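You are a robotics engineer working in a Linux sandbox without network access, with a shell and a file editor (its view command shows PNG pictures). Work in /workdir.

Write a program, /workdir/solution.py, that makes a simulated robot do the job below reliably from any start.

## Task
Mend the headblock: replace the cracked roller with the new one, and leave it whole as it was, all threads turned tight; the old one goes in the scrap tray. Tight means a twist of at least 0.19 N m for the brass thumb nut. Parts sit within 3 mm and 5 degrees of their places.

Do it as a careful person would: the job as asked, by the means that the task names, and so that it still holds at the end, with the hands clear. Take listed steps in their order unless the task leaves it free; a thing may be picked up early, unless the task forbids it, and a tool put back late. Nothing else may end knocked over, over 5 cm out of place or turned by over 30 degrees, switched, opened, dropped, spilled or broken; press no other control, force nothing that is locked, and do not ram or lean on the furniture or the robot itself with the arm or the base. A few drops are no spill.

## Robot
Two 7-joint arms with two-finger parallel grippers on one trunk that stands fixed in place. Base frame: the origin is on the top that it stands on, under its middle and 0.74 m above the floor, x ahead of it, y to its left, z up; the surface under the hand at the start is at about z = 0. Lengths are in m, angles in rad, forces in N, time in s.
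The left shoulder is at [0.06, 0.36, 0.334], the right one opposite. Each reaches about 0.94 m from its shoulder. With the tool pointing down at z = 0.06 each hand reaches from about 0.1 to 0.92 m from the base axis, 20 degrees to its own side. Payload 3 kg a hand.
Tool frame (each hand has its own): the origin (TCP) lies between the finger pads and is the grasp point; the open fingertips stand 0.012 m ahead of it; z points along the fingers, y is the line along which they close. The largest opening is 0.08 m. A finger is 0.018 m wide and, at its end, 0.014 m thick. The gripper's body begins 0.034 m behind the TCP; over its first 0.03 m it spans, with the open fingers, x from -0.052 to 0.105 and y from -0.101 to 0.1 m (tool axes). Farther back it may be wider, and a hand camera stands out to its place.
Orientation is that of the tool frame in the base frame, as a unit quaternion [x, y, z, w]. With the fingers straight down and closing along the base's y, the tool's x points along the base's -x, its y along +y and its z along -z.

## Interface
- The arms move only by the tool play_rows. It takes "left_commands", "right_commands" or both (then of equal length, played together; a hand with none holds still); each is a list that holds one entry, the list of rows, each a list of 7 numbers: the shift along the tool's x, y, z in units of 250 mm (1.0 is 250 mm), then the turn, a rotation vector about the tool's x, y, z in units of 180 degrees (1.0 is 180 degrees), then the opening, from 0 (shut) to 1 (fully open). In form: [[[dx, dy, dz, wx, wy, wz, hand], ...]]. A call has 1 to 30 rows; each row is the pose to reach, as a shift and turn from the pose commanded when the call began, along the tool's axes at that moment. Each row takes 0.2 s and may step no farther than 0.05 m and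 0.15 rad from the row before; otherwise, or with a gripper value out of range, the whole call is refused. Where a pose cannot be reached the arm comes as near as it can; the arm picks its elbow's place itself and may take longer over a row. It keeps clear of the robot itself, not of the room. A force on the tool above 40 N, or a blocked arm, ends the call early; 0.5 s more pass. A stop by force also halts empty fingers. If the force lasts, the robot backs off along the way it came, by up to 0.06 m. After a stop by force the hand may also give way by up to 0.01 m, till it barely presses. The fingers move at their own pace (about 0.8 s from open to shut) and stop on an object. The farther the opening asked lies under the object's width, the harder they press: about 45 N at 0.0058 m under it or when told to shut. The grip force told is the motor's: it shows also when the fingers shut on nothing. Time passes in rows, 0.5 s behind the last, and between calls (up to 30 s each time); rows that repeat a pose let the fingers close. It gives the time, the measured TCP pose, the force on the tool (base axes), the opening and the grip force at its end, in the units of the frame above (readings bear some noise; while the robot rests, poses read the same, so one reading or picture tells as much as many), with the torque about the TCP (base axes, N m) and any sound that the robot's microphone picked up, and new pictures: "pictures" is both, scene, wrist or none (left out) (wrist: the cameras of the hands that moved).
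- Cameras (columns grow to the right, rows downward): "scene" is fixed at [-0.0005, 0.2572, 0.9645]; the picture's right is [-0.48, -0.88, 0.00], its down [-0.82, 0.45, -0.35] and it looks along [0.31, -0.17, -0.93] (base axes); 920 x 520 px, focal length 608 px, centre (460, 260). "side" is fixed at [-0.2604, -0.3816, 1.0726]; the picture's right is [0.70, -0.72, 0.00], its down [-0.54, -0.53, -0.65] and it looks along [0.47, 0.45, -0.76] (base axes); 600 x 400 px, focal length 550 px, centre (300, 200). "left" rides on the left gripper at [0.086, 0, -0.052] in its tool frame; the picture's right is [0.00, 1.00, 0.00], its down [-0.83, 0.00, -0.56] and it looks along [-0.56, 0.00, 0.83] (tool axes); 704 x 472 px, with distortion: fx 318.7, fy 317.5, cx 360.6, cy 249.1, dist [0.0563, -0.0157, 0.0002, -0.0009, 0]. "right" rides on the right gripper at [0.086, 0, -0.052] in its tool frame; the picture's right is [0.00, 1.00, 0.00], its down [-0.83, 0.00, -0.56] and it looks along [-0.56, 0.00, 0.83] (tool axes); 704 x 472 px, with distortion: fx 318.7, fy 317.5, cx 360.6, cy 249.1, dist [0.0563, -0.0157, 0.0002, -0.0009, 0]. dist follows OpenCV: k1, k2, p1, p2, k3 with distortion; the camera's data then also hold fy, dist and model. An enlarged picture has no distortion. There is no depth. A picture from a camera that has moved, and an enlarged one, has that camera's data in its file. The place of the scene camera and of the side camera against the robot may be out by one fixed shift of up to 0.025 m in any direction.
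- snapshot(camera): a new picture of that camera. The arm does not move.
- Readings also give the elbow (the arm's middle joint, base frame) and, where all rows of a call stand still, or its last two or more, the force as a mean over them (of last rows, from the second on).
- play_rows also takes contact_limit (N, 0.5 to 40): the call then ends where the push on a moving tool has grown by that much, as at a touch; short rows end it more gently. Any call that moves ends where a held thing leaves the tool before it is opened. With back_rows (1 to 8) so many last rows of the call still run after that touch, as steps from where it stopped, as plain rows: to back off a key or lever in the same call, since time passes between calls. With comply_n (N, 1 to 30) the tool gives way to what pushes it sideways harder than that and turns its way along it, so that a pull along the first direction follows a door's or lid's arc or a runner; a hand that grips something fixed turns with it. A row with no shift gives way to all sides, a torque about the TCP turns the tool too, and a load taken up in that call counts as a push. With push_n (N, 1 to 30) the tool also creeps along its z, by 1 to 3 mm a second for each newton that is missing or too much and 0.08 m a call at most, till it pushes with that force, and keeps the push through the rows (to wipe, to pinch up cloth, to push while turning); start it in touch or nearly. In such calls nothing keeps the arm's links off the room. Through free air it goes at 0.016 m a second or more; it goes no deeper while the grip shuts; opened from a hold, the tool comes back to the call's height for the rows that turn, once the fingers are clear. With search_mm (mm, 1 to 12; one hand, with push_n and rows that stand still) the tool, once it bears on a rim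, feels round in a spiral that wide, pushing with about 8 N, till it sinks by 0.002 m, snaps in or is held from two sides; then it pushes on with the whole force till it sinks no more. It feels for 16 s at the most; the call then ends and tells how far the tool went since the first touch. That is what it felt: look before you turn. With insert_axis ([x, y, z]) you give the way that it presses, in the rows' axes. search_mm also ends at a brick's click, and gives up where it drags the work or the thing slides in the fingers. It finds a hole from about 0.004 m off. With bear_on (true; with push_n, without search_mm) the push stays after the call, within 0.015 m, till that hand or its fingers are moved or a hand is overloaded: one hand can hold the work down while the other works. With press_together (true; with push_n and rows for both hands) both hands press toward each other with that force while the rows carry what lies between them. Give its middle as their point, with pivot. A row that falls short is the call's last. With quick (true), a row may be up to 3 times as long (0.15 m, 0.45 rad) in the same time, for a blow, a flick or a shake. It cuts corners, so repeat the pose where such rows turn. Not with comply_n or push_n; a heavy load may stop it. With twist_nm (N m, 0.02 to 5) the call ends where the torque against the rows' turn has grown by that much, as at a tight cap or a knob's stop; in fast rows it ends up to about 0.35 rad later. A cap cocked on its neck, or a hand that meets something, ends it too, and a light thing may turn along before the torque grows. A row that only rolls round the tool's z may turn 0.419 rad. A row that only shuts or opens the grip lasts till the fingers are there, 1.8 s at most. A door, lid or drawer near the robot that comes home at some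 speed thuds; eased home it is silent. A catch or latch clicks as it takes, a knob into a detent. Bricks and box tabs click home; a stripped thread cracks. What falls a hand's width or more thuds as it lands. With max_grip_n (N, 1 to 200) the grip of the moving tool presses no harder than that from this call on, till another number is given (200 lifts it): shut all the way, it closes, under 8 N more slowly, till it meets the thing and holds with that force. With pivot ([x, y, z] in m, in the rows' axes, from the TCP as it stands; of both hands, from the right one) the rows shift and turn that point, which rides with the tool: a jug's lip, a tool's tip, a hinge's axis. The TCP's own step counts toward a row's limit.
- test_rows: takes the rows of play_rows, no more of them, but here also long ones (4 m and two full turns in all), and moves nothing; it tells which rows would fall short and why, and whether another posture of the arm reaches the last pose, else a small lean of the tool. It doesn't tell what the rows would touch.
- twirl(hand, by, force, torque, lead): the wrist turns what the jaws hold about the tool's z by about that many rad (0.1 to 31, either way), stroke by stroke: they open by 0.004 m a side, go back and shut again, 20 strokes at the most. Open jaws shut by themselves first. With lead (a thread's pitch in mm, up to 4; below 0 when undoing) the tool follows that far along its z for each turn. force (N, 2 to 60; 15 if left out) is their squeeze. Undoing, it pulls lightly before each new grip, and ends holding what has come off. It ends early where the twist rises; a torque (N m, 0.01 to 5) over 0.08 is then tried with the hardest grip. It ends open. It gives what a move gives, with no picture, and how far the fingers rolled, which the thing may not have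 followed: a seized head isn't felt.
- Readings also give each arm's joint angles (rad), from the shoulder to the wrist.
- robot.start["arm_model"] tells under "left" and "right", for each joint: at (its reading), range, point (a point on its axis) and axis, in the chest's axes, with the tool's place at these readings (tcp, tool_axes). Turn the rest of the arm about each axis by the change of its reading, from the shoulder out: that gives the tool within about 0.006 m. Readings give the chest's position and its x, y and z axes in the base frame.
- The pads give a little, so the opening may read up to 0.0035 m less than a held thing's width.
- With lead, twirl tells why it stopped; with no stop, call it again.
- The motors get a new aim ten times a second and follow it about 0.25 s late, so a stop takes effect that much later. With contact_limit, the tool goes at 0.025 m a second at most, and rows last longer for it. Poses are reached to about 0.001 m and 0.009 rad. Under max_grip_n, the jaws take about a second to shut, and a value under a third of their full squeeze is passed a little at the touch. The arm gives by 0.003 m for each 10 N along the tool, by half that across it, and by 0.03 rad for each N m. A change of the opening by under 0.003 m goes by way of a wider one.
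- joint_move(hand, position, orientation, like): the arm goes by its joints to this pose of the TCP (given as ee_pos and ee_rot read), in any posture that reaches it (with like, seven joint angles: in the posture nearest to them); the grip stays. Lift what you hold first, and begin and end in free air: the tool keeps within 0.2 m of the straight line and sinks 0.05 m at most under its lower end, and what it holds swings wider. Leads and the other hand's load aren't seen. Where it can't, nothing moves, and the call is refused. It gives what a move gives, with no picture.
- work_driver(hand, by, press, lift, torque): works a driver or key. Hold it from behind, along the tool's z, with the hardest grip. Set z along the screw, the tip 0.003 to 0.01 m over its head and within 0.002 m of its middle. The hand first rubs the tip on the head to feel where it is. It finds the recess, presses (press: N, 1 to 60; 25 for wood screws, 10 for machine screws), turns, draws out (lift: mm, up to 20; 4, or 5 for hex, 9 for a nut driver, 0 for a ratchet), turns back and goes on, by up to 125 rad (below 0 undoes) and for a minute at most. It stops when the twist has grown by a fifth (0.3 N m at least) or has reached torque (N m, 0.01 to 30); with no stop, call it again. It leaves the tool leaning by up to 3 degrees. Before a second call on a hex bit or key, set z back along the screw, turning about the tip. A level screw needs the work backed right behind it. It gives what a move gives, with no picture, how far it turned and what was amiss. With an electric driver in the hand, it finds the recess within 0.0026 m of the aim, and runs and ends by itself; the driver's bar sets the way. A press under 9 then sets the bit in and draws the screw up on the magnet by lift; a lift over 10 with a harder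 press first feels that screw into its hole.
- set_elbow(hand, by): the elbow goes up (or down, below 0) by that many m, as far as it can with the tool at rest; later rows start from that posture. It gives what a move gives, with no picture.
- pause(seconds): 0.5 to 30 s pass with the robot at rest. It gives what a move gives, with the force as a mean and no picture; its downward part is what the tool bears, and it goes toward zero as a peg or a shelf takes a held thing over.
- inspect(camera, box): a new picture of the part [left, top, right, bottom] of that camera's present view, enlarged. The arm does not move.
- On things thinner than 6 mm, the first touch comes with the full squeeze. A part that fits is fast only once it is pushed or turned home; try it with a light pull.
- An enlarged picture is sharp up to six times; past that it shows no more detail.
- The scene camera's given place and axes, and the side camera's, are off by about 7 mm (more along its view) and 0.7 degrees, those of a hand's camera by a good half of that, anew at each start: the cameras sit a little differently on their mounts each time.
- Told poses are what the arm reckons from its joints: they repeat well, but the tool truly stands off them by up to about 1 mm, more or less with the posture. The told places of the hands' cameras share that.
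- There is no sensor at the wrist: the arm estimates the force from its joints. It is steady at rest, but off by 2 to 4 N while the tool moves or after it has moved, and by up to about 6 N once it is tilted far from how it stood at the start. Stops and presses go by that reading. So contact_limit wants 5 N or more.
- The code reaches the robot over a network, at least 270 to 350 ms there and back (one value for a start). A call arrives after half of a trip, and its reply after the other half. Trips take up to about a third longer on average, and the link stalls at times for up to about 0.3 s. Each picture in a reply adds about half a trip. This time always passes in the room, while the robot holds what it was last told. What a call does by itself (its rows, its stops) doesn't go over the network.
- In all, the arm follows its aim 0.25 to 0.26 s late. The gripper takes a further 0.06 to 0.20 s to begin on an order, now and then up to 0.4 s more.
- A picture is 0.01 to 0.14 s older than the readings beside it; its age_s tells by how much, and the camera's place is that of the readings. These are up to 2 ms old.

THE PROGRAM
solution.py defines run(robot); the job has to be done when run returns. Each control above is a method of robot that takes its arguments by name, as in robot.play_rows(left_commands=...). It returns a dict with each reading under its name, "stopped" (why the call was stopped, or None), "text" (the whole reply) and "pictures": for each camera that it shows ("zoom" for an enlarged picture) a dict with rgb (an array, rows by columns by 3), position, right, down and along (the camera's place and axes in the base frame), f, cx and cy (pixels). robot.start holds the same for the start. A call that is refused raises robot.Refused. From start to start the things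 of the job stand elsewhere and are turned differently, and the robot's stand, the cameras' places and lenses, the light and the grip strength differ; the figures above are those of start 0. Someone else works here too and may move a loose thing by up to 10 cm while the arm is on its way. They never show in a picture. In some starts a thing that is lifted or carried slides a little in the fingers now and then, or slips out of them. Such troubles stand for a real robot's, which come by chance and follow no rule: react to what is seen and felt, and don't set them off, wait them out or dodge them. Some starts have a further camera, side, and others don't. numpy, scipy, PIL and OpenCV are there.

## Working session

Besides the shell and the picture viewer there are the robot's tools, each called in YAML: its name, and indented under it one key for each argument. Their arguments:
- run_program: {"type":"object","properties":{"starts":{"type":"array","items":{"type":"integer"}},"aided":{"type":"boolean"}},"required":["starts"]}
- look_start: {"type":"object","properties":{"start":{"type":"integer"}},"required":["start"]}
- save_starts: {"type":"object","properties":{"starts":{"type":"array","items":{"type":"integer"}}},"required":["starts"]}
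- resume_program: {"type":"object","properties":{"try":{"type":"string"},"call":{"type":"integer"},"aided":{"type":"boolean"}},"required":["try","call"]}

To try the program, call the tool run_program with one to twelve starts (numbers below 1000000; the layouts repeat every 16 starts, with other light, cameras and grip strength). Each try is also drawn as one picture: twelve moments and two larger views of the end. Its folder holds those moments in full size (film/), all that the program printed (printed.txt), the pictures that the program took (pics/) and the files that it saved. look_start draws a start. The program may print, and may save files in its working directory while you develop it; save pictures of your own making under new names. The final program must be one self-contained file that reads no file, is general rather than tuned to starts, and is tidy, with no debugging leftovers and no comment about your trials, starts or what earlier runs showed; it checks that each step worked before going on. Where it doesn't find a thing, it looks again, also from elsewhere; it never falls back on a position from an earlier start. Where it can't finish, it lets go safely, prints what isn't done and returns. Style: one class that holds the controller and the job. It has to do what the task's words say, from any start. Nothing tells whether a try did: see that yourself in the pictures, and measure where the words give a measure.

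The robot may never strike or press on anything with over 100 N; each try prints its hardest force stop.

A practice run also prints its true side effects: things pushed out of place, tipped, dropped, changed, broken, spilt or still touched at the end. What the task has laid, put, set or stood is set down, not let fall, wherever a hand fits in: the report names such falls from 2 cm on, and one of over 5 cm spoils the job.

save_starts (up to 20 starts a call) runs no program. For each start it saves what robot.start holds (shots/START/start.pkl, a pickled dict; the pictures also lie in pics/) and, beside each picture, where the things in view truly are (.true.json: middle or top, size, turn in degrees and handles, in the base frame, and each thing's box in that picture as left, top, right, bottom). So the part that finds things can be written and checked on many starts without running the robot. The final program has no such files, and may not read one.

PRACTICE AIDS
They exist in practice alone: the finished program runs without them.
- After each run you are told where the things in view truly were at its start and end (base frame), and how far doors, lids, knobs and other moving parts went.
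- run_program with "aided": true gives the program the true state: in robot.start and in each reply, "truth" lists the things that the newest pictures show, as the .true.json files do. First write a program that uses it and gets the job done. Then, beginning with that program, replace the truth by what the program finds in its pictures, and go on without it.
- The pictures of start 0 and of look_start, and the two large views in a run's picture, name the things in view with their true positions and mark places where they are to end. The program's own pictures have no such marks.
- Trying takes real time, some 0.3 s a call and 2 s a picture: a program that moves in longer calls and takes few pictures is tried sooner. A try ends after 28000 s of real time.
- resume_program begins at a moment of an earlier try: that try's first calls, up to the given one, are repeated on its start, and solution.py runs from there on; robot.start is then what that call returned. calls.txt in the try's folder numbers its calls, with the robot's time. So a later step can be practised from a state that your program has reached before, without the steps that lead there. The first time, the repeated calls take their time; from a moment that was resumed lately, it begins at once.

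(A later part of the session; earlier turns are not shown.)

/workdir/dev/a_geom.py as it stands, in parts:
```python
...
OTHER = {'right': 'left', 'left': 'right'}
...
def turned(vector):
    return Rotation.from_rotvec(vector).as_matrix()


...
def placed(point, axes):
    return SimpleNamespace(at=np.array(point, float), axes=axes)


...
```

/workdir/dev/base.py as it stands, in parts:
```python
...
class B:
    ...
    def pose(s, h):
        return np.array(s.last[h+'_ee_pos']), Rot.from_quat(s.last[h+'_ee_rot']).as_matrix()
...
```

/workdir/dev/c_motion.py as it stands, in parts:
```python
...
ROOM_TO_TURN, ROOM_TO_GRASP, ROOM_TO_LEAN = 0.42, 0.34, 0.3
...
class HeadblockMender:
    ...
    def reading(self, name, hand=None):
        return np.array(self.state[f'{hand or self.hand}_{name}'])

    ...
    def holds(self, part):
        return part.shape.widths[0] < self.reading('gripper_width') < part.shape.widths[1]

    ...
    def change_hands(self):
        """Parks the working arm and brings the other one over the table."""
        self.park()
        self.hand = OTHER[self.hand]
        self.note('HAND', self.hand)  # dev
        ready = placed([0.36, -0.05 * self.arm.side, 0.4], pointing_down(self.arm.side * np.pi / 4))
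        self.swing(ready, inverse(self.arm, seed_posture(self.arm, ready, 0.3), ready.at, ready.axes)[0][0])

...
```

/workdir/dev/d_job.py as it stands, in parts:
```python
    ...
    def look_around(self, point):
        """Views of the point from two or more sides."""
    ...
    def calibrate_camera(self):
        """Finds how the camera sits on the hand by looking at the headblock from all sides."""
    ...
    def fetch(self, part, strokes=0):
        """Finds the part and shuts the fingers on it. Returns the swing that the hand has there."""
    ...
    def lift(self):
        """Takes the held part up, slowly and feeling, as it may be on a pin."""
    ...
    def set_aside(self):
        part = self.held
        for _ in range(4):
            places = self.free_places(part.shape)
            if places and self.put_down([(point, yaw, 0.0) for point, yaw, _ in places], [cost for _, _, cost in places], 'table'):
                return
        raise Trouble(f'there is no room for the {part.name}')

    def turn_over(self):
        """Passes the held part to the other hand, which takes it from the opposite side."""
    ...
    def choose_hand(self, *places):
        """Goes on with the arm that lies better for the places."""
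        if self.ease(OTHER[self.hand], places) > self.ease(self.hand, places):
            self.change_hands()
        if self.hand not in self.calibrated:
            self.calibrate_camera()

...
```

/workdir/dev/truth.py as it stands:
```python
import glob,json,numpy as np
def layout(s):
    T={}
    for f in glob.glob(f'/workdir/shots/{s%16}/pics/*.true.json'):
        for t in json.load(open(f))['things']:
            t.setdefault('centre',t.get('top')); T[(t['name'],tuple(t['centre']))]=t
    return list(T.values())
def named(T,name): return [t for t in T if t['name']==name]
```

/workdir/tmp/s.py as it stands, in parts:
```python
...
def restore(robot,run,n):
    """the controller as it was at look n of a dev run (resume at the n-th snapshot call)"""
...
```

```bash
cd /workdir && cat dev/b_vision.py
```

```text
# ---------------------------------------------------------------- pictures

def ramp(value, low, high):
    return np.clip((value - low) / (high - low), 0, 1)


def shades_of(rgb):
    """For each colour of interest, how much each pixel has it (0 to 1), judged against the grey table."""
    logs = np.log(rgb + 4)
    sample = logs[::6, ::6].reshape(-1, 3)
    grey = (np.abs(np.diff(sample, axis=1)).max(1) < 0.2) & (sample.mean(1) > 3.8) & (sample.mean(1) < 5.15)
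    red, green, blue = np.moveaxis(logs - np.median(sample[grey] if grey.any() else sample, axis=0), 2, 0)
    warm, yellow, light = red - green, green - blue, (red + green + blue) / 3
    tint = np.maximum(np.abs(warm), np.abs(yellow))
    glare = ramp(rgb.max(2), 225, 245)
    cream = ramp(light, 0.1, 0.3) * np.maximum(ramp(warm + yellow, 0.03, 0.08), glare) * ramp(tint, 0.3, 0.2)
    pale = ramp(light + np.clip(warm + yellow, -0.1, 0.15), 0.22, 0.36) * ramp(tint, 0.3, 0.2)
    return {
        'brass': ramp(yellow, 0.2, 0.4) * ramp(yellow - warm, 0.05, 0.2) * ramp(warm, -0.15, -0.03),
        'brown': ramp(yellow, 0.15, 0.25) * ramp(warm, 0.15, 0.25) * ramp(warm, 0.8, 0.6),
        'red': ramp(warm, 0.55, 0.8), 'green': ramp(warm, -0.25, -0.45) * ramp(yellow, 0.1, 0.3),
        'dark': ramp(light, -0.55, -0.9) * ramp(tint, 0.45, 0.3), 'cream': cream, 'pale': pale,
        'table': ramp(tint, 0.14, 0.1) * ramp(light, -1.0, -0.8) * ramp(light, 0.7, 0.55) * (1 - cream)}


def view_of(picture, mount):
    """A picture with its camera. The error of the mount (turn, shift) is shared by all views of a hand."""
    rgb = cv2.GaussianBlur(picture['rgb'].astype(np.float32), (0, 0), 0.7)
    axes = Rotation.from_matrix(np.array([picture[name] for name in ('right', 'down', 'along')]).T).as_matrix()
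    return SimpleNamespace(
        rgb=rgb, told=placed(picture['position'], axes), mount=mount, shades=shades_of(rgb),
        focal=np.array([picture['f'], picture.get('fy', picture['f'])]),
        middle=np.array([picture['cx'], picture['cy']]), lens=np.array(picture.get('dist', np.zeros(5))),
        clear=np.ones(rgb.shape[:2], np.float32))


def eye_of(view):
    return placed(view.told.at + view.told.axes @ view.mount[3:], view.told.axes @ turned(view.mount[:3]))


def project(view, points):
    """The pixels of the points; far outside the picture for those that the lens doesn't take in."""
    eye = eye_of(view)
    local = (points - eye.at) @ eye.axes
    x, y = np.moveaxis(local[..., :2] / np.maximum(local[..., 2:], 1e-4), -1, 0)
    k1, k2, p1, p2, k3 = view.lens
    square = np.minimum(x * x + y * y, 2.5)
    radial = 1 + square * (k1 + square * (k2 + square * k3))
    bent = np.stack([x * radial + 2 * p1 * x * y + p2 * (square + 2 * x * x),
                     y * radial + 2 * p2 * x * y + p1 * (square + 2 * y * y)], -1)
    return np.where((square < 2.5)[..., None], bent * view.focal + view.middle, -1e3)


def sampled(image, pixels):
    grid = np.ascontiguousarray(pixels if pixels.ndim == 3 else pixels[None], np.float32)
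    values = cv2.remap(image, grid, None, cv2.INTER_LINEAR)
    return values if pixels.ndim == 3 else values[0]


def hide(view, points, border=4):
    """Marks what lies behind the hull of the points as not seen."""
    pixels = project(view, points)
    pixels = pixels[pixels[:, 0] > -999]
    if len(pixels) > 2:
        hull = cv2.convexHull(np.round(pixels).astype(np.int32))
        cv2.fillConvexPoly(view.clear, hull, 0)
        cv2.polylines(view.clear, [hull], True, 0, 2 * border)


def without(view, hulls):
    """A copy of the view in which the things with these corners don't show."""
    view = SimpleNamespace(**{**vars(view), 'clear': view.clear.copy()})
    for corners in hulls:
        hide(view, corners, 1)
    return view


def carried(pose, points):
    return np.asarray(points) @ pose.axes.T + pose.at


# ---------------------------------------------------------------- fitting shapes to the edges in pictures

def edges_of(shape, eye):
    """Points and directions of the edges that show from the eye, in the shape's own frame."""
    shape = shape.underside if eye[2] < 0 and shape.underside else shape
    points, directions = [], []

    def spacing(point):
        return np.linalg.norm(point - eye) / 130

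    def arc(middle, radius, start, end):
        count = int(np.ceil(radius * (end - start) / spacing(middle))) + 1
        angles = start + (end - start) * (np.arange(count) + 0.5) / count
        outward = np.stack([np.cos(angles), np.sin(angles), 0 * angles], 1)
        points.append(middle + radius * outward)
        directions.append(np.cross(UP, outward))

    def line(start, end):
        length = np.linalg.norm(end - start)
        count = int(length / (1.5 * spacing((start + end) / 2))) + 1
        points.append(start + np.outer((np.arange(count) + 0.5) / count, end - start))
        directions.append(np.tile((end - start) / length, (count, 1)))

    for x, y, radius, low, high in shape.rounds:
        toward = np.arctan2(eye[1] - y, eye[0] - x)
        half = np.arccos(radius / max(radius, np.hypot(eye[0] - x, eye[1] - y)))
        for z, whole in ((low, eye[2] < low), (high, eye[2] > high)):
            if whole or half > 0.5:
                arc(np.array([x, y, z]), radius, toward - (np.pi if whole else half), toward + (np.pi if whole else half))
        if half > 0.5:
            for side in (toward - half, toward + half):
                line(np.array([x, y, low]) + radius * heading(side), np.array([x, y, high]) + radius * heading(side))
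    for x, y, radius, z in shape.rings:
        if eye[2] / z > 1:
            arc(np.array([x, y, z]), radius, 0, 2 * np.pi)
    for start, end in shape.lines:
        line(np.array(start), np.array(end))
    for start, end in shape.skirts:
        outward = at_height(np.add(start, end) / 2, 0)
        if (eye - start) @ outward > 0:
            line(np.array(start), np.array(end))
    return np.vstack(points), np.vstack(directions)


def probe(view, shape, pose, reach):
    """The contrast across the shape's edges within reach pixels, and how each edge moves with the pose and mount."""
    eye = eye_of(view)
    points, directions = edges_of(shape, (eye.at - pose.at) @ pose.axes)
    points, directions = carried(pose, points), directions @ pose.axes.T
    pixels = project(view, points)
    inside = sampled(view.clear, pixels) > 0.99
    inside &= (pixels > 4).all(1) & (pixels < np.array(view.clear.shape[::-1]) - 5).all(1)
    if inside.sum() < 6:
        return None
    points, directions, pixels = points[inside], directions[inside], pixels[inside]
    rates = np.stack([project(view, points + 1e-5 * axis) - pixels for axis in np.eye(3)], 2) / 1e-5
    along = (rates @ directions[..., None])[..., 0]
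    along /= np.linalg.norm(along, axis=1, keepdims=True) + 1e-9
    across = along[:, ::-1] * [1, -1]
    rate = (across[:, None] @ rates)[:, 0]
    strip = pixels[:, None] + np.arange(-reach - 1, reach + 2)[:, None] * across[:, None]
    before, middle, after = (sampled(view.rgb, strip + side * along[:, None]) for side in (-1, 0, 1))
    colours = before + middle + after
    change = np.linalg.norm(colours[:, 2:] - colours[:, :-2], axis=2) / 3
    sideways = np.linalg.norm(after - before, axis=2)[:, 1:-1]
    contrast = np.maximum(change - sideways, 0) / (np.linalg.norm(middle, axis=2).mean(1, keepdims=True) + 60)
    return SimpleNamespace(
        change=change, contrast=contrast * sampled(view.clear, strip[:, 1:-1]),
        by_pose=np.hstack([rate, np.cross(points - pose.at, rate)]),
        by_mount=-np.hstack([np.cross(points - eye.at, rate) @ eye.axes, rate @ eye.axes]))


def firmness(contrast):
    return contrast / (contrast + 0.06)


def nudged(pose, change):
    return placed(pose.at + change[:3], turned(change[3:]) @ pose.axes)


def gap_between(first, second):
    return np.concatenate([second.at - first.at, first.axes @ turn_between(first.axes, second.axes)])


def sweep(views, shape, pose, spans, frame=np.eye(3), reach=18):
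    """The pose within the spans (three shifts, three turns) at which the shape's edges meet most contrast."""
    probes = [found for found in (probe(view, shape, pose, reach) for view in views) if found]
    if not probes:
        return pose
    rates, firm = np.vstack([p.by_pose for p in probes]), firmness(np.vstack([p.contrast for p in probes]))
    best, dice = np.zeros(6), np.random.default_rng(0)
    for scale in (1.0, 0.35, 0.12):
        tries = best + scale * dice.uniform(-1, 1, (1200, 6)) * spans @ np.kron(np.eye(2), frame.T)
        tries[0] = best
        offsets = np.round(tries @ rates.T).astype(int)
        scores = firm[np.arange(len(firm)), np.clip(offsets + reach, 0, 2 * reach)] * (np.abs(offsets) <= reach)
        best = tries[scores.sum(1).argmax()]
    return nudged(pose, best)


def matched(found):
    """For each probed edge, how many pixels off the likeliest edge in the picture is, and its weight."""
    reach = found.change.shape[1] // 2
    before, peak, after = found.change[:, :-2], found.change[:, 1:-1], found.change[:, 2:]
    offsets = np.arange(1 - reach, reach) + 0.5 * (before - after) / np.minimum(before - 2 * peak + after, -1e-6)
    firm = firmness(found.contrast[:, 1:-1]) * ((peak >= before) & (peak > after))
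    choice = np.arange(len(firm)), (firm / (1 + (np.clip(offsets, -9, 9) / 2) ** 2)).argmax(1)
    return np.clip(offsets[choice], -reach, reach), firm[choice]


def fit(views, shape, pose, spreads, frame=np.eye(3), rounds=4):
    """The pose that lays the shape's edges on those in the pictures, with the number (support) and the share
    (quality) of edges that agree. The spreads tell how far it may stray: three shifts and three turns in the frame."""
    basis = np.kron(np.eye(2), frame) * spreads
    away, support, quality = np.zeros(6), 0.0, 0.0
    for _ in range(rounds):
        probes = [found for found in (probe(view, shape, pose, 4) for view in views) if found]
        if not probes:
            break
        offsets, firm = np.hstack([matched(found) for found in probes])
        rates, step = np.vstack([found.by_pose for found in probes]) @ basis, np.zeros(6)
        for _ in range(5):
            weights = firm / (1 + ((offsets - rates @ step) / 0.6) ** 2) ** 2
            step = np.linalg.solve(rates.T * weights @ rates + np.eye(6), rates.T * weights @ offsets - away)
        away, pose = away + step, nudged(pose, basis @ step)
        support = np.sum((np.abs(offsets - rates @ step) < 1) * ramp(firm, 0.2, 0.5))
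        quality = support / max(len(firm), 30)
    return SimpleNamespace(at=pose.at, axes=pose.axes, support=support, quality=quality)


def refined(views, shape, pose, span, rise=0.0002, turn=0.0, tilt=0.0):
    """The pose near the given one that suits the edges best."""
    near = sweep(views, shape, pose, (span, span, rise, tilt, tilt, turn))
    return fit(views, shape, near, (0.003, 0.003, rise, tilt, tilt, turn))


def in_fingers(view, shape, tool, grip):
    """The pose of a held part, which may have slid along the fingers or tipped between them since it had that grip."""
    spreads, spans = (0.0006, 0.0003, 0.003, 0.002, 0.04, 0.008), (0.001, 0, 0.003, 0, 0.6 * shape.wobble, 0)
    best = fit([view], shape, joined(tool, grip), spreads, tool.axes)
    for tip in sorted(np.arange(-round(0.5 / shape.wobble), 0.5 / shape.wobble + 0.5) * shape.wobble, key=abs):
        for slide in (0, 0.005, 0.01, -0.005) if best.quality < 0.75 - 0.3 * abs(tip) else ():
            guess = joined(tool, placed(grip.at + (0, 0, slide), turned([0, tip, 0]) @ grip.axes))
            found = fit([view], shape, sweep([view], shape, guess, spans, tool.axes), spreads, tool.axes)
            best = found if found.quality > best.quality + 0.03 else best
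    return best


def calibrate(views, shape, guesses):
    """Corrects the views' mount so that the shape, guessed in each view, stands on the table in one place in all."""
    pose, mount = placed(at_height(guesses[0].at, 0), guesses[0].axes), views[0].mount
    scales = np.array([0.01] * 3 + [0.006] * 3 + [0.02, 0.02, 0, 0, 0, 0.1])
    away = np.concatenate([mount / scales[:6], np.zeros(6)])
    from_eye = [within(eye_of(view), fit([view], shape, guess, [0.005] * 3 + [0.02] * 3, rounds=6))
                for view, guess in zip(views, guesses)]
    for rough in (True, True, False, False, False, False):
        owns = [joined(eye_of(view), own) if rough else pose for view, own in zip(views, from_eye)]
        probes = [(found, own) for view, own in zip(views, owns) if (found := probe(view, shape, own, 4))]
        offsets, firm = np.hstack([matched(found) for found, _ in probes])
        offsets += np.concatenate([found.by_pose @ gap_between(pose, own) for found, own in probes])
        rates = np.vstack([np.hstack([found.by_mount, found.by_pose]) for found, _ in probes]) * scales
        step = np.zeros(12)
        for width in (30, 8, 4, 2, 1) if rough else (1, 0.8, 0.8):
            weights = 0.2 * firm / (1 + ((offsets - rates @ step) / width) ** 2)
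            step = np.linalg.solve(rates.T * weights @ rates + np.eye(12), rates.T * weights @ offsets - away)
        away += step
        mount += (step * scales)[:6]
        pose = nudged(pose, (step * scales)[6:])
    return pose


# ---------------------------------------------------------------- finding things by their colours

def overhead(views, shade, grid):
    """How much the views, on average, show the shade at the grid's points."""
    total, seen = 0, 0
    for view in views:
        pixels = project(view, grid)
        clear = sampled(view.clear, pixels)
        total, seen = total + clear * sampled(view.shades[shade], pixels), seen + clear
    return (total / np.maximum(seen, 1)).astype(np.float32)


def likely_poses(views, shape, middle, reach, yaws):
    """The upright poses at the middle's height, within reach of it, where the shape's colours show best."""
    cell = shape.cell
    radius = max(np.hypot(abs(x) + hx, abs(y) + hy) + ring[1] for _, _, _, (x, y, hx, hy), ring in shape.colours)
    rim = int(np.ceil(radius / cell))
    xs, ys = (centre + cell * np.arange(-rim - int(far / cell), rim + int(far / cell) + 1)
              for centre, far in zip(middle, np.broadcast_to(reach, 2)))
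    plane = np.stack([*np.meshgrid(xs, ys, indexing='ij'), np.full((len(xs), len(ys)), middle[2])], -1)
    maps = {(shade, z): overhead(views, shade, plane + z * UP) for shade, z in {patch[:2] for patch in shape.colours}}
    around = cell * np.stack(np.meshgrid(*[np.arange(-rim, rim + 1)] * 2, indexing='ij'), -1)
    scores = []
    for yaw in yaws:
        local, kernels = around @ spun(yaw)[:2, :2], dict.fromkeys(maps, 0)
        for shade, z, weight, (x, y, hx, hy), (inner, outer) in shape.colours:
            distance = np.linalg.norm(np.maximum(np.abs(local - [x, y]) - [hx, hy], 0), axis=2)
            region = (distance >= inner) & (distance <= outer)
            kernels[shade, z] = kernels[shade, z] + weight * region / region.sum()
        scores.append(sum(cv2.filter2D(maps[key], -1, kernels[key].astype(np.float32)) for key in maps))
    scores = np.array(scores)[:, rim:-rim, rim:-rim]
    peaks = np.argwhere((scores == ndimage.maximum_filter(scores, (5, 11, 11))) & (scores > 0.15))
    peaks = sorted(peaks, key=lambda peak: -scores[tuple(peak)])[:4]
    return [(scores[turn, row, column], placed(plane[row + rim, column + rim], spun(yaws[turn])))
            for turn, row, column in peaks]


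def sightings(views, shape, middle, reach, yaws, rise=0.0002):
    """The likely poses, fitted to the edges, best first; each has a merit from its colours and edges."""
    found = []
    for score, pose in likely_poses(views, shape, middle, reach, yaws):
        for turn in (0.1, 0.03):
            pose = refined(views, shape, pose, 1.5 * shape.cell, rise, turn * (len(yaws) > 1))
        pose.colour, pose.merit = score, score * pose.quality
        found.append(pose)
    return sorted(found, key=lambda pose: -pose.merit)


def is_borne(shape, pose, tops, slack):
    """Whether a part could rest at the pose: not sunk in the table, and not above all that is under it."""
    bottom = pose.at[2] - depth_of(shape, pose.axes)
    return -slack < bottom < tops[over(tops, shape, pose, slack), 2].max(initial=0) + slack


def tumbled(views, shape, middle, reach, tops):
    """Like sightings, for a part that may lie in any attitude, on the table or on the tops."""
    spots = [spot for height in np.arange(0, 0.075, 0.008)
             for spot in likely_poses(views, shape.blob, at_height(middle, shape.half[2] + height), reach, shape.yaws)]
    chosen = []
    for score, pose in sorted(spots, key=lambda spot: -spot[0]):
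        if is_borne(shape, pose, tops, 0.018) and all(np.linalg.norm(pose.at - other.at) > 0.02 for _, other in chosen):
            chosen.append((score, pose))
    found, turn = [], 0.05 * (len(shape.yaws) > 1)
    for score, spot in chosen[:5]:
        poses = [refined(views, shape, placed(spot.at, spot.axes @ turned(tilt)), 0.006, 0.007, turn, shape.wobble)
                 for tilt in shape.tilts]
        for keep, span, share in ((6, 0.004, 0.7), (2, 0.002, 0.3)):
            poses = [refined(views, shape, pose, span, span, share * turn, share * shape.wobble)
                     for pose in sorted(poses, key=lambda pose: -pose.quality)[:keep]]
        pose = max(poses, key=lambda pose: pose.quality)
        pose.colour, pose.merit = score, min(score, 0.6) / 0.6 * pose.quality
        found.append(pose)
    return sorted((pose for pose in found if is_borne(shape, pose, tops, 0.008)), key=lambda pose: -pose.merit)


# ---------------------------------------------------------------- the things
# Each shape has its origin in its middle (fixed things: on the table) and z up. Its edges are
# rounds (x, y, radius, low, high), rings (x, y, radius, z) and lines; its colours are patches
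# (shade, z, weight, box, range of distance from the box); its tops are points to keep clear of.

def frame_lines(half_x, half_y, z, x=0.0, y=0.0, corner=0.0):
    return [((x - half_x + corner, y + side * half_y, z), (x + half_x - corner, y + side * half_y, z)) for side in (-1, 1)] \
        + [((x + side * half_x, y - half_y + corner, z), (x + side * half_x, y + half_y - corner, z)) for side in (-1, 1)]


def slab(half_x, half_y, z, x=0.0, y=0.0):
    xs, ys = (np.linspace(-half, half, int(half / 0.005) + 2) for half in (half_x, half_y))
    return np.array([(x + along, y + across, z) for along in xs for across in ys])


def disc(radius, z, x=0.0, y=0.0):
    return np.array([(x, y, z) + radius * heading(angle) for angle in np.linspace(0, 2 * np.pi, int(800 * radius) + 5)])


def shaped(cell=0.002, rounds=(), rings=(), lines=(), skirts=(), underside=None, **more):
    return SimpleNamespace(cell=cell, rounds=rounds, rings=rings, lines=lines, skirts=skirts, underside=underside, **more)


def tray_shape(shade, half_x, half_y, height):
    box = (0, 0, half_x - 0.008, half_y - 0.008)
    rim = [np.linspace(start, end, 15) for start, end in frame_lines(half_x - 0.002, half_y - 0.002, height)]
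    return shaped(0.004, lines=frame_lines(half_x, half_y, height, corner=0.012),
                  colours=[(shade, 0.6 * height, 1, box, (0, 0.003)), (shade, 0.6 * height, -1.5, box, (0.02, 0.035))],
                  tops=np.vstack(rim + [slab(half_x, half_y, TRAY_FLOOR)]), half=(half_x, half_y))


def round_part(shade, radius, half_height, steepest, **more):
    tilts = [tilt * heading(way) for tilt in np.arange(0, steepest + 0.1, np.pi / 6)
             for way in np.linspace(0, 2 * np.pi, max(1, round(12 * np.sin(tilt))), endpoint=False)]
    blob = shaped(colours=[(shade, 0.0, 1, POINT, (0, 0.75 * radius)), (shade, 0.0, -1, POINT, (1.6 * radius, 2.1 * radius))])
    return shaped(tops=disc(radius, half_height), half=(radius, radius, half_height),
                  blob=blob, yaws=(0.0,), tilts=tilts, wobble=0.27, **more)


def roller_shape(shade):
    return round_part(
        shade, 0.016, 0.01, np.pi / 2, widths=(0.028, 0.034), rounds=[(0, 0, 0.016, -0.01, 0.01)],
        rings=[(0, 0, radius, z) for radius in (0.003, 0.007) for z in (-0.0102, 0.0102)],
        colours=[('brass', 0.01, 0.6, POINT, (0.003, 0.0065)), ('brass', 0.01, -0.6, POINT, (0.01, 0.016)),
                 (shade, 0.01, 0.6, POINT, (0.009, 0.014)), (shade, 0.0, -0.4, POINT, (0.03, 0.04))])


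def closed_block(nuts):
    """The headblock with its cover on, and with the given nuts: the middle of each, or None where it is off."""
    on = [nut for nut in nuts if nut is not None]
    off = [stud for stud, nut in zip(STUDS, nuts) if nut is None]
    return shaped(
        0.004, lines=frame_lines(0.094, 0.025, 0.058), skirts=frame_lines(0.094, 0.025, 0.047)[:2],
        rounds=[(x, y, 0.01325, z - 0.003, z + 0.007) for x, y, z in on] + [(x, y, 0.0029, 0.059, 0.069) for x, y, _ in off],
        rings=[(x, y, 0.00315, z + 0.007) for x, y, z in on] + [(x, y, 0.002, 0.07) for x, y, _ in off],
        colours=[('cream', 0.058, 1 - 0.25 * len(on), (0, 0, 0.085 - 0.015 * len(on), 0.016), (0, 0.003)),
                 ('cream', 0.058, -0.5, (0, 0, 0.085, 0.016), (0.02, 0.032))]
        + [('brass', z + 0.004, 0.3, (x, y, 0, 0), (0, 0.011)) for x, y, z in on])


POINT = (0, 0, 0, 0)
TRAY_FLOOR = 0.004
STUDS = np.array([[0.078, 0.0, 0.0], [-0.078, 0.0, 0.0]])
SPINDLE = np.array([0.036, -0.012, 0.0])
NUT_SEAT, COVER_SEAT, ROLLER_SEAT = 0.065, 0.0525, 0.034
NUT = round_part(
    'brass', 0.0135, 0.007, np.pi, widths=(0.0225, 0.0285),
    rounds=[(0, 0, 0.01325, -0.003, 0.007)], rings=[(0, 0, 0.00315, z) for z in (-0.007, 0.007)],
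    colours=[('brass', 0.004, 1, POINT, (0.005, 0.012)), ('brass', 0.004, -1, POINT, (0.02, 0.028))])
NEW_ROLLER, OLD_ROLLER = roller_shape('dark'), roller_shape('brown')
COVER = shaped(
    0.004, lines=frame_lines(0.094, 0.025, 0.0055), skirts=frame_lines(0.094, 0.025, -0.0055)[:2],
    rings=[(x, y, 0.0038, 0.0055) for x, y, _ in STUDS],
    colours=[('cream', 0.0055, 1, (0, 0, 0.085, 0.016), (0, 0.003)), ('cream', 0.0055, -1, (0, 0, 0.085, 0.016), (0.02, 0.032))],
    tops=slab(0.094, 0.025, 0.0055), half=(0.094, 0.025, 0.0055), widths=(0.046, 0.053), wobble=0.07,
    yaws=np.radians(np.arange(0, 180, 5)), tilts=[(x, y, 0) for x in (-0.25, 0, 0.25) for y in np.linspace(-0.39, 0.39, 7)])
COVER.blob = COVER
COVER.underside = shaped(
    lines=frame_lines(0.094, 0.025, -0.0055)[:2] + frame_lines(0.094, 0.022, -0.0055)[:2] + frame_lines(0.094, 0.022, 0.0025)[2:]
    + [side for x, y, _ in STUDS for side in pairwise(disc(0.0038, 0.0025, x, y))],
    skirts=frame_lines(0.094, 0.025, 0.0055)[:2])
STUD = shaped(rounds=[(0, 0, 0.0029, 0.059, 0.069)], rings=[(0, 0, 0.002, 0.07)])
BLOCK = shaped(
    0.003, rings=[(x, y, 0.007, 0.054) for x, y, _ in STUDS] + [(x, y, 0.002, 0.07) for x, y, _ in STUDS]
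    + [(0.08, -0.036, 0.005, 0.038), (-0.07, -0.036, 0.005, 0.038), (0.036, 0.0095, 0.0076, 0.022)],
    rounds=[(x, y, 0.0029, 0.055, 0.069) for x, y, _ in STUDS],
    lines=frame_lines(0.1, 0.055, 0.016) + sum((frame_lines(0.0085, 0.015, 0.022, x, 0.006) for x in (-0.054, -0.033, -0.012)), []),
    colours=[('brass', 0.022, 1.4, (-0.033, 0.006, 0.028, 0.013), (0, 0.002)),
             ('brass', 0.022, -2, (-0.033, 0.006, 0.028, 0.013), (0.01, 0.022)),
             ('brass', 0.022, 0.3, (0.036, 0.0095, 0, 0), (0, 0.008)),
             ('table', 0.016, 0.3, (0, -0.035, 0.06, 0.008), (0, 0.002)), ('cream', 0.016, -1, (0, 0, 0.09, 0.045), (0, 0.002))],
    tops=np.vstack([slab(0.1, 0.055, 0.016), slab(0.03, 0.012, 0.04, -0.033, 0.004), disc(0.003, 0.046, 0.036, 0.0095),
                    disc(0.003, 0.049, *SPINDLE[:2]), disc(0.005, 0.038, 0.08, -0.036), disc(0.005, 0.038, -0.07, -0.036)]
                   + [disc(radius, z, x, y) for x, y, _ in STUDS for radius, z in ((0.007, 0.054), (0.003, 0.07))]),
    half=(0.1, 0.055))
SCRAP_TRAY, SPARES_TRAY = tray_shape('red', 0.064, 0.054, 0.028), tray_shape('green', 0.069, 0.0535, 0.012)
LEAFLET = shaped(
    0.005, lines=[((-0.21, -0.0965, 0.002), (0.21, -0.0965, 0.002))]
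    + [((x, -0.0965, 0.002), (x, 0.0, 0.133)) for x in (-0.21, 0.21)],
    colours=[('pale', 0.015, 0.8, (0, -0.085, 0.2, 0.006), (0, 0.003)), ('pale', 0.0, -1.2, (0, -0.118, 0.2, 0.008), (0, 0.003))]
    + [('pale', 0.12, weight, (x, -0.009, 0.006, 0.02), (0, 0.003))
       for x, weight in ((-0.235, -0.5), (-0.198, 0.3), (0.198, 0.3), (0.235, -0.5))],
    tops=np.array([(x, y, min(0.16 + 1.373 * y, 0.28)) for x, y, _ in slab(0.225, 0.112, 0)]), half=(0.21, 0.0965))


def finger_corners(opening, side):
    """A finger's corners in the tool's frame."""
    return np.array([(x, side * (opening / 2 + y), z) for x in (-0.011, 0.011)
                     for y, z in ((0, 0.012), (0.015, 0.012), (0, -0.012), (0.04, -0.02), (0.02, -0.04), (0.06, -0.04))])


def corners_of(shape):
    return np.array([(x, y, z) for x in (-1, 1) for y in (-1, 1) for z in (-1, 1)]) * shape.half


def bearing_of(pose):
    return np.arctan2(pose.axes[1, 0], pose.axes[0, 0])


def tilt_of(pose):
    return np.arccos(np.clip(pose.axes[2, 2], -1, 1))


def depth_of(shape, axes):
    """How far a part with these axes reaches down below its middle."""
    return np.hypot(*axes[2, :2] * shape.half[:2]) + abs(axes[2, 2]) * shape.half[2]


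def over(points, shape, pose, border=0.0):
    """Which points are over the shape's footprint."""
    return (np.abs(((points - pose.at) @ spun(bearing_of(pose)))[..., :2]) < np.array(shape.half[:2]) + border).all(-1)


ROOM = np.stack(np.meshgrid(np.arange(0.0, 0.65, 0.01), np.arange(-0.55, 0.62, 0.01), np.arange(0, 0.11, 0.015),
                            indexing='ij'), -1)


def shows(view, points, shade):
    """Whether the points that the view takes in have that shade, nearly all."""
    pixels = project(view, points)
    clear = sampled(view.clear, pixels) > 0.99
    return np.sum(sampled(view.shades[shade], pixels)[clear] < 0.3) <= 0.2 * clear.sum()


def seen_empty(view):
    """The points of ROOM through which the view shows bare table."""
    pixels = project(view, ROOM.reshape(len(ROOM), -1, 3))
    return (sampled(view.shades['table'] * view.clear, pixels) > 0.5).reshape(ROOM.shape[:3])
```

```bash
cd /workdir && cat > dev/x2.py <<'EOF'
def run(robot):
    m=restore(robot,'031_start124',19)
    nut=m.nuts[1]
    print(m.hand,m.calibrated,nut.pose.at,m.held)
    if m.held:
        m.set_aside()
    if OTHER[m.hand] not in m.calibrated:
        m.change_hands(); m.calibrate_camera()
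    m.choose_hand((nut.pose.at,ROOM_TO_GRASP))
    m.fetch(nut); m.lift()
    m.grip=placed(m.grip.at+(0,0,0.0),m.grip.axes@turned([np.pi,0,0]))
    m.turn_over()
    print(m.hand,m.held and m.held.name,m.reading('gripper_width'))
    m.set_aside()
    views=m.look_around(nut.pose.at)
    print(m.shot, nut.pose.at)
EOF
dev/xp; dev/callof 031_start124 | tr '\n' ' '
```

```text
 find the headblock: look1@6 look2@9 look3@12 look4@15 look5@18 look6@21 look7@24 look8@27 look9@30 take off the first nut: look10@33 look11@35 look12@58 look13@60 look14@65 take off the second nut: look15@72 look16@74 look17@97 look18@99 look19@103 take off the cover: look20@110 look21@112 look22@119 look into the headblock: look23@126 put the cracked roller in the scrap tray: look24@129 look25@132 look26@134 look27@141 look28@144 look29@151 put the new roller on: look30@154 look31@156 look32@163 look33@166 look34@168 look35@171 look36@173 put the cover on: look37@176 look38@178 look39@186 look40@189 look41@194 look42@196 do up the first nut: look43@200 look44@202 look45@209 look46@216 look47@218 look48@247 look49@249 do up the second nut: look50@252 look51@254 look52@261 look53@267 look54@269 look55@300 look56@302 see that the cracked roller is still in the tray: look57@305 
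```

resume_program:
  try: "031_start124"
  call: 103
  aided: true

```text
start 124: the program ran to its end; ended at 401 s after 67 calls; force stops 0; side effects: none; picture: runs/039_start124/film.png
truly, at the start (base frame, m): headblock middle [0.25, 0.123, 0.035], turned -80.0 degrees; new roller middle [0.367, 0.246, 0.01], turned -110.0 degrees; head cover middle [0.25, 0.123, 0.053], turned -80.0 degrees; brass thumb nut middle [0.237, 0.2, 0.065], turned -80.0 degrees; brass thumb nut middle [0.263, 0.046, 0.065], turned -80.0 degrees; cracked roller middle [0.244, 0.085, 0.034], turned -80.0 degrees; scrap tray top [0.282, -0.089, 0.004], turned -108.0 degrees; headblock leaflet middle [0.542, 0.154, 0.133], turned -88.0 degrees; green tile block middle [0.56, 0.46, 0.048], turned 89.0 degrees; green tour shirt middle [0.343, 0.591, 0.032], its own corners (two of the hem, then the upper outer ends) [[0.264, 0.587, 0.001], [0.336, 0.595, 0.001], [0.392, 0.493, 0.001], [0.288, 0.668, 0.001]], the middle of its top edge [0.427, 0.569, 0.005], 20% lying open; step four key middle [0.569, 0.789, 0.123], slid to -0.0 (shut 0.0, open 0.003); step five key middle [0.611, 0.789, 0.123], slid to -0.0 (shut 0.0, open 0.003); green spares tray middle [0.272, 0.324, 0.006], turned -90.0 degrees; scrap tray middle [0.282, -0.089, 0.014], turned -108.0 degrees; step six key middle [0.653, 0.789, 0.123], slid to -0.0 (shut 0.0, open 0.003); step seven key middle [0.695, 0.789, 0.123], slid to -0.0 (shut 0.0, open 0.003)
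truly, at the end (base frame, m): 
truly, parts that move: step four key slides from 0 (shut) to 3 (open) mm: -0 at the start, -0 to -0 on the way, -0 at the end; step five key slides from 0 (shut) to 3 (open) mm: -0 at the start, -0 to -0 on the way, -0 at the end; step six key slides from 0 (shut) to 3 (open) mm: -0 at the start, -0 to -0 on the way, -0 at the end; step seven key slides from 0 (shut) to 3 (open) mm: -0 at the start, -0 to -0 on the way, -0 at the end
 0.013,  0.007],
       [-0.008,  0.011,  0.007],
       [-0.012,  0.006,  0.007],
       [-0.013,  0.   ,  0.007],
       [-0.012, -0.006,  0.007],
       [-0.008, -0.011,  0.007],
       [-0.003, -0.013,  0.007],
       [ 0.003, -0.013,  0.007],
       [ 0.008, -0.011,  0.007],
       [ 0.012, -0.006,  0.007],
       [ 0.013, -0.   ,  0.007]]), half=(0.0135, 0.0135, 0.007), blob=namespace(cell=0.002, rounds=(), rings=(), lines=(), skirts=(), underside=None, colours=[('brass', 0.0, 1, (0, 0, 0, 0), (0, 0.010125)), ('brass', 0.0, -1, (0, 0, 0, 0), (0.0216, 0.02835))]), yaws=(0.0,), tilts=[array([0., 0., 0.]), array([0.524, 0.   , 0.   ]), array([0.262, 0.453, 0.   ]), array([-0.262,  0.453,  0.   ]), array([-0.524,  0.   ,  0.   ]), array([-0.262, -0.453,  0.   ]), array([ 0.262, -0.453,  0.   ]), array([1.047, 0.   , 0.   ]), array([0.847, 0.616, 0.   ]), array([0.324, 0.996, 0.   ]), array([-0.324,  0.996,  0.   ]), array([-0.847,  0.616,  0.   ]), array([-1.047,  0.   ,  0.   ]), array([-0.847, -0.616,  0.   ]), array([-0.324, -0.996,  0.   ]), array([ 0.324, -0.996,  0.   ]), array([ 0.847, -0.616,  0.   ]), array([1.571, 0.   , 0.   ]), array([1.36 , 0.785, 0.   ]), array([0.785, 1.36 , 0.   ]), array([0.   , 1.571, 0.   ]), array([-0.785,  1.36 ,  0.   ]), array([-1.36 ,  0.785,  0.   ]), array([-1.571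,  0.   ,  0.   ]), array([-1.36 , -0.785,  0.   ]), array([-0.785, -1.36 ,  0.   ]), array([-0.   , -1.571,  0.   ]), array([ 0.785, -1.36 ,  0.   ]), array([ 1.36 , -0.785,  0.   ]), array([2.094, 0.   , 0.   ]), array([1.694, 1.231, 0.   ]), array([0.647, 1.992, 0.   ]), array([-0.647,  1.992,  0.   ]), array([-1.694,  1.231,  0.   ]), array([-2.094,  0.   ,  0.   ]), array([-1.694, -1.231,  0.   ]), array([-0.647, -1.992,  0.   ]), array([ 0.647, -1.992,  0.   ]), array([ 1.694, -1.231,  0.   ]), array([2.618, 0.   , 0.   ]), array([1.309, 2.267, 0.   ]), array([-1.309,  2.267,  0.   ]), array([-2.618,  0.   ,  0.   ]), array([-1.309, -2.267,  0.   ]), array([ 1.309, -2.267,  0.   ]), array([3.142, 0.   , 0.   ])], wobble=0.27, widths=(0.0225, 0.0285), colours=[('brass', 0.004, 1, (0, 0, 0, 0), (0.005, 0.012)), ('brass', 0.004, -1, (0, 0, 0, 0), (0.02, 0.028))]), seat=array([-0.078,  0.   ,  0.065]), seated=False, proud=np.float64(0.0058), pose=namespace(at=array([0.263, 0.048, 0.065]), axes=array([[ 1.   , -0.006,  0.   ],
       [ 0.006,  1.   ,  0.   ],
       [ 0.   ,  0.   ,  1.   ]])), lost=False)
right nut 0.0256
34 [ 0.4003 -0.1296  0.0067]
```

```bash
cd /workdir && cat runs/039_start124/log.txt | cut -c1-170 | grep -v sight | tail -50; ls runs/039_start124/pics | tail -20
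```

```text
297.8 plan 48 margin 0.028 room 0.022 [ 0.1392 -0.0307  0.0183] yaw 180 lean -0.00
300.0 look 20 [ 0.1388 -0.0307  0.0542]
300.0 grip nut q 1.00 [-1.069   0.1629 -0.5771 -0.0152 -0.1715 -0.0005] w 0.0246 true off [-0.4  0.8  0.5]
304.0 stop stopped in row 7 (right hand): the force on the tool changed by as much as was asked; the commanded pose now lies on the row's line, as far along as the tool g
304.0 lower gap 0.9 off [ 0.9 -0.2] [-1.  -1.2  0. ]
313.3 HAND left
316.2 plan 3 margin 0.026 room 0.169 [0.2488 0.1255 0.25  ] yaw 10 lean 0.00
318.9 look 21 [0.2492 0.1261 0.2501]
318.9 plan 15 margin 0.024 room 0.134 [0.27  0.127 0.215] yaw -5 lean 0.00
321.3 look 22 [0.2694 0.1272 0.2143]
321.3 plan 6 margin 0.021 room 0.168 [0.2466 0.1301 0.24  ] yaw -50 lean 0.00
324.6 look 23 [0.2471 0.1297 0.2405]
324.6 plan 6 margin 0.022 room 0.155 [0.2477 0.1212 0.23  ] yaw -110 lean 0.00
328.3 look 24 [0.2481 0.1206 0.2301]
328.3 plan 2 margin 0.025 room 0.059 [0.3093 0.1356 0.125 ] yaw -170 lean 0.00
332.0 look 25 [0.3094 0.1348 0.1247]
332.0 plan 1 margin 0.027 room 0.123 [0.2914 0.1242 0.2   ] yaw -170 lean 0.00
334.5 look 26 [0.2911 0.1246 0.1993]
334.5 MOUNT [-0.4624 -0.0057  0.436 ] [-5.8036  3.1011 -2.206 ] [0.8841 0.8597 0.7277 0.8847 0.9019 0.8946] [0.8784 0.7892 0.7233 0.8725 0.8668 0.9141] [0.2492 0.1246 0. 
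334.5 plan 3 margin -0.006 room 0.019 [ 0.1409 -0.0302  0.0154] yaw 167 lean 0.00
338.1 look 27 [ 0.1402 -0.0304  0.1364]
340.2 look 28 [ 0.1424 -0.0306  0.0552]
340.2 fetch nut q 0.93 [ 0.1418 -0.0299  0.007 ] [ 0.1373 -0.0069 -0.053 ] true off [ 0.8  1.1 -0. ]
344.2 lower gap 0.0 off [0.1 0.2] [-1.1  0.6 -0.2]
345.9 shut 38 0.0256 35.9 [-1.1  0.9  0.3]
351.0 look 29 [ 0.1427 -0.0289  0.45  ]
351.0 grip nut q 0.74 [-0.3372 -0.1842 -3.7515  0.0001 -0.9125  0.    ] w 0.0256 true off [0.3 0.4 3.9]
367.1 shut 38 0.0256 37.5 [ 0.5 -0.5  3.7]
367.1 handover right 0.0256 [ 0.5 -0.5  3.7]
374.4 HAND right
377.6 look 30 [ 0.3598 -0.0501  0.4   ]
377.6 grip nut q 0.36 [-0.0734  0.3343 -0.3145  0.0083  1.1844 -0.0022] w 0.0256 true off [-0.1  0.4 -4. ]
377.6 plan 9 margin 0.076 room 0.023 [ 0.3997 -0.1301  0.0183] yaw 30 lean 0.00
381.9 look 31 [ 0.3994 -0.1309  0.0545]
381.9 grip nut q 0.46 [ 0.5311  0.109  -1.4064  0.0073 -0.6547  0.0015] w 0.0256 true off [-0.8  0.  -3.4]
386.1 stop stopped in row 7 (right hand): the force on the tool changed by as much as was asked; the commanded pose now lies on the row's line, as far along as the tool g
386.1 lower gap -0.3 off [0.3 0.4] [-2.3  1.2  1.6]
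388.7 plan 0 margin 0.070 room 0.091 [ 0.4003 -0.1296  0.16  ] yaw 30 lean 0.00
390.5 look 32 [ 0.399  -0.1289  0.1593]
390.5 plan 0 margin 0.070 room 0.062 [ 0.4003 -0.1296  0.16  ] yaw 110 lean 0.00
394.3 look 33 [ 0.4005 -0.13    0.1606]
394.3 plan 0 margin 0.069 room 0.052 [ 0.4003 -0.1296  0.16  ] yaw -50 lean 0.00
400.1 look 34 [ 0.4003 -0.1299  0.1593]
160_left.json
160_left.png
163_left.json
163_left.png
167_left.json
167_left.png
169_left.json
169_left.png
175_left.json
175_left.png
189_right.json
189_right.png
192_right.json
192_right.png
199_right.json
199_right.png
202_right.json
202_right.png
206_right.json
206_right.png
```

View /workdir/runs/039_start124/film.png

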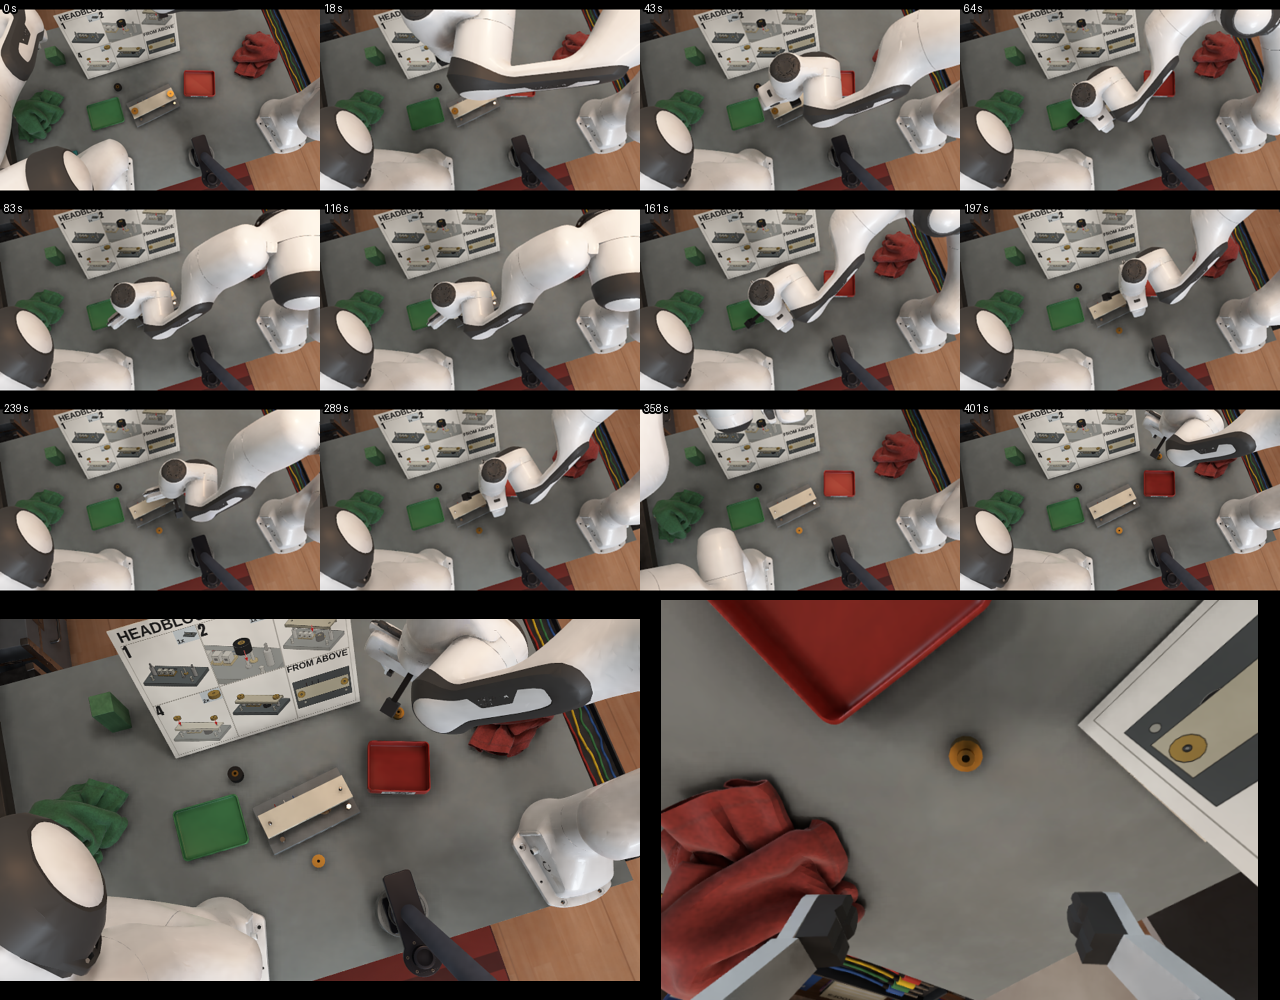

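```bash
cd /workdir && cat dev/lib.py | head -80; python3 - <<'EOF'
import sys
exec(open('dev/off.py').read())
EOF
```

```text
import sys,pickle,glob,json,time
sys.path.insert(0,'/workdir/dev')
from truth import *
for _f in ('a_geom','b_vision'):
    exec(compile(open(f'/workdir/dev/{_f}.py').read(),_f+'.py','exec'))
np.set_printoptions(precision=4,suppress=True,linewidth=170)
def load(f):
    if f.endswith('.pkl'): return pickle.load(open(f,'rb'))
    p=json.load(open(f[:-4]+'.json')); p['rgb']=cv2.imread(f)[...,::-1].copy(); return p
def draw(view, items, zoom=3, pad=25, size=None):
    eye=eye_of(view); P=[]
    for shape,pose in items:
        p,_=edges_of(shape,(eye.at-pose.at)@pose.axes); P.append(project(view,carried(pose,p)))
    P=np.vstack(P); H,W=view.clear.shape; P=P[(P>0).all(1)&(P<[W,H]).all(1)]
    if not len(P): return np.zeros((size or 50,size or 50,3),np.uint8)
    lo=np.maximum(P.min(0)-pad,0).astype(int); hi=np.minimum(P.max(0)+pad,[W,H]).astype(int)
    im=(view.rgb*(0.6+0.4*view.clear[...,None]))[lo[1]:hi[1],lo[0]:hi[0],::-1].astype(np.uint8)
    if size: zoom=size/max(im.shape[:2])
    im=cv2.resize(im,None,fx=zoom,fy=zoom,interpolation=cv2.INTER_CUBIC)
    for x,y in (P-lo+.5)*zoom-.5: cv2.circle(im,(int(round(x*8)),int(round(y*8))),8,(255,0,255),-1,cv2.LINE_AA,3)
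    if size:
        o=np.zeros((size,size,3),np.uint8); im=im[:size,:size]; o[:im.shape[0],:im.shape[1]]=im; im=o
    return im
def sheet(ims,cols,out='/workdir/tmp/a.png'):
    h=max(i.shape[0] for i in ims); w=max(i.shape[1] for i in ims)
    ims=[np.pad(i,((0,h-i.shape[0]),(0,w-i.shape[1]),(0,0))) for i in ims]
    while len(ims)%cols: ims.append(ims[0]*0)
    cv2.imwrite(out,np.vstack([np.hstack(ims[i:i+cols]) for i in range(0,len(ims),cols)]))
def shp(**k): return shaped(**k)
def response(views, shape, poses):
    """mean contrast exactly on the model's edges"""
    tot=[]
    for v,p in zip(views,poses if isinstance(poses,list) else [poses]*len(views)):
        f=probe(v,shape,p,0)
        if f: tot.append(firmness(f.contrast[:,0]).mean()+0.002*f.change[:,0].mean())
    return np.mean(tot) if tot else 0
def tune(views, make, x0, steps, poses):
    from scipy.optimize import minimize
    x0=np.array(x0,float); steps=np.array(steps,float)
    r=minimize(lambda d:-response(views,make(*(x0+d*steps)),poses),np.zeros(len(x0)),method='Nelder-Mead',options=dict(initial_simplex=np.vstack([np.zeros(len(x0)),np.eye(len(x0))]),xatol=.02,fatol=1e-4))
    return (x0+r.x*steps),-r.fun
def mk(f,mount,opening=.08):
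    p=load(f); v=view_of(p,mount)
    if 'ee' in p:
        tool=placed(p['ee'][0],Rotation.from_quat(p['ee'][1]).as_matrix())
        for side in (-1,1): hide(v,carried(tool,finger_corners(opening,side)))
    return v
def states(d):
    out=[]
    with open(d+'/states.pkl','rb') as f:
        while True:
            try: out.append(pickle.load(f))
            except EOFError: return out
def shot(run,n,held=True):
    """view of look number n of a dev run, with its state"""
    d='/workdir/runs/'+run
    S=[s for s in states(d)]; seen={}
    for s in S: seen.setdefault(s['shot'],s)
    st=seen[n]; files=[f for f in sorted(glob.glob(d+'/pics/*_right.png')+glob.glob(d+'/pics/*_left.png'),key=lambda f:int(f.split('/')[-1].split('_')[0])) if '/000_' not in f]; h=st['hand']
    v=view_of(load(files[n-max(seen)-1]),S[-1]['mounts'][h] if 'mounts' in st else S[-1]['mount']); r=st['state']
    v.tool=placed(r[h+'_ee_pos'],Rotation.from_quat(r[h+'_ee_rot']).as_matrix()); v.st=SimpleNamespace(**st); v.file=files[n-max(seen)-1]
    for side in (-1,1): hide(v,carried(v.tool,finger_corners(r[h+'_gripper_width'],side)))
    return v
def looks(run,pattern):
    """numbers of the looks after which a log line matches"""
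    import re; out=[]; n=0
    for l in open('/workdir/runs/'+run+'/log.txt'):
        w=l.split()
        if len(w)>2 and w[1]=='look': n=int(w[2])
        if re.search(pattern,l): out.append(n)
    return out
```

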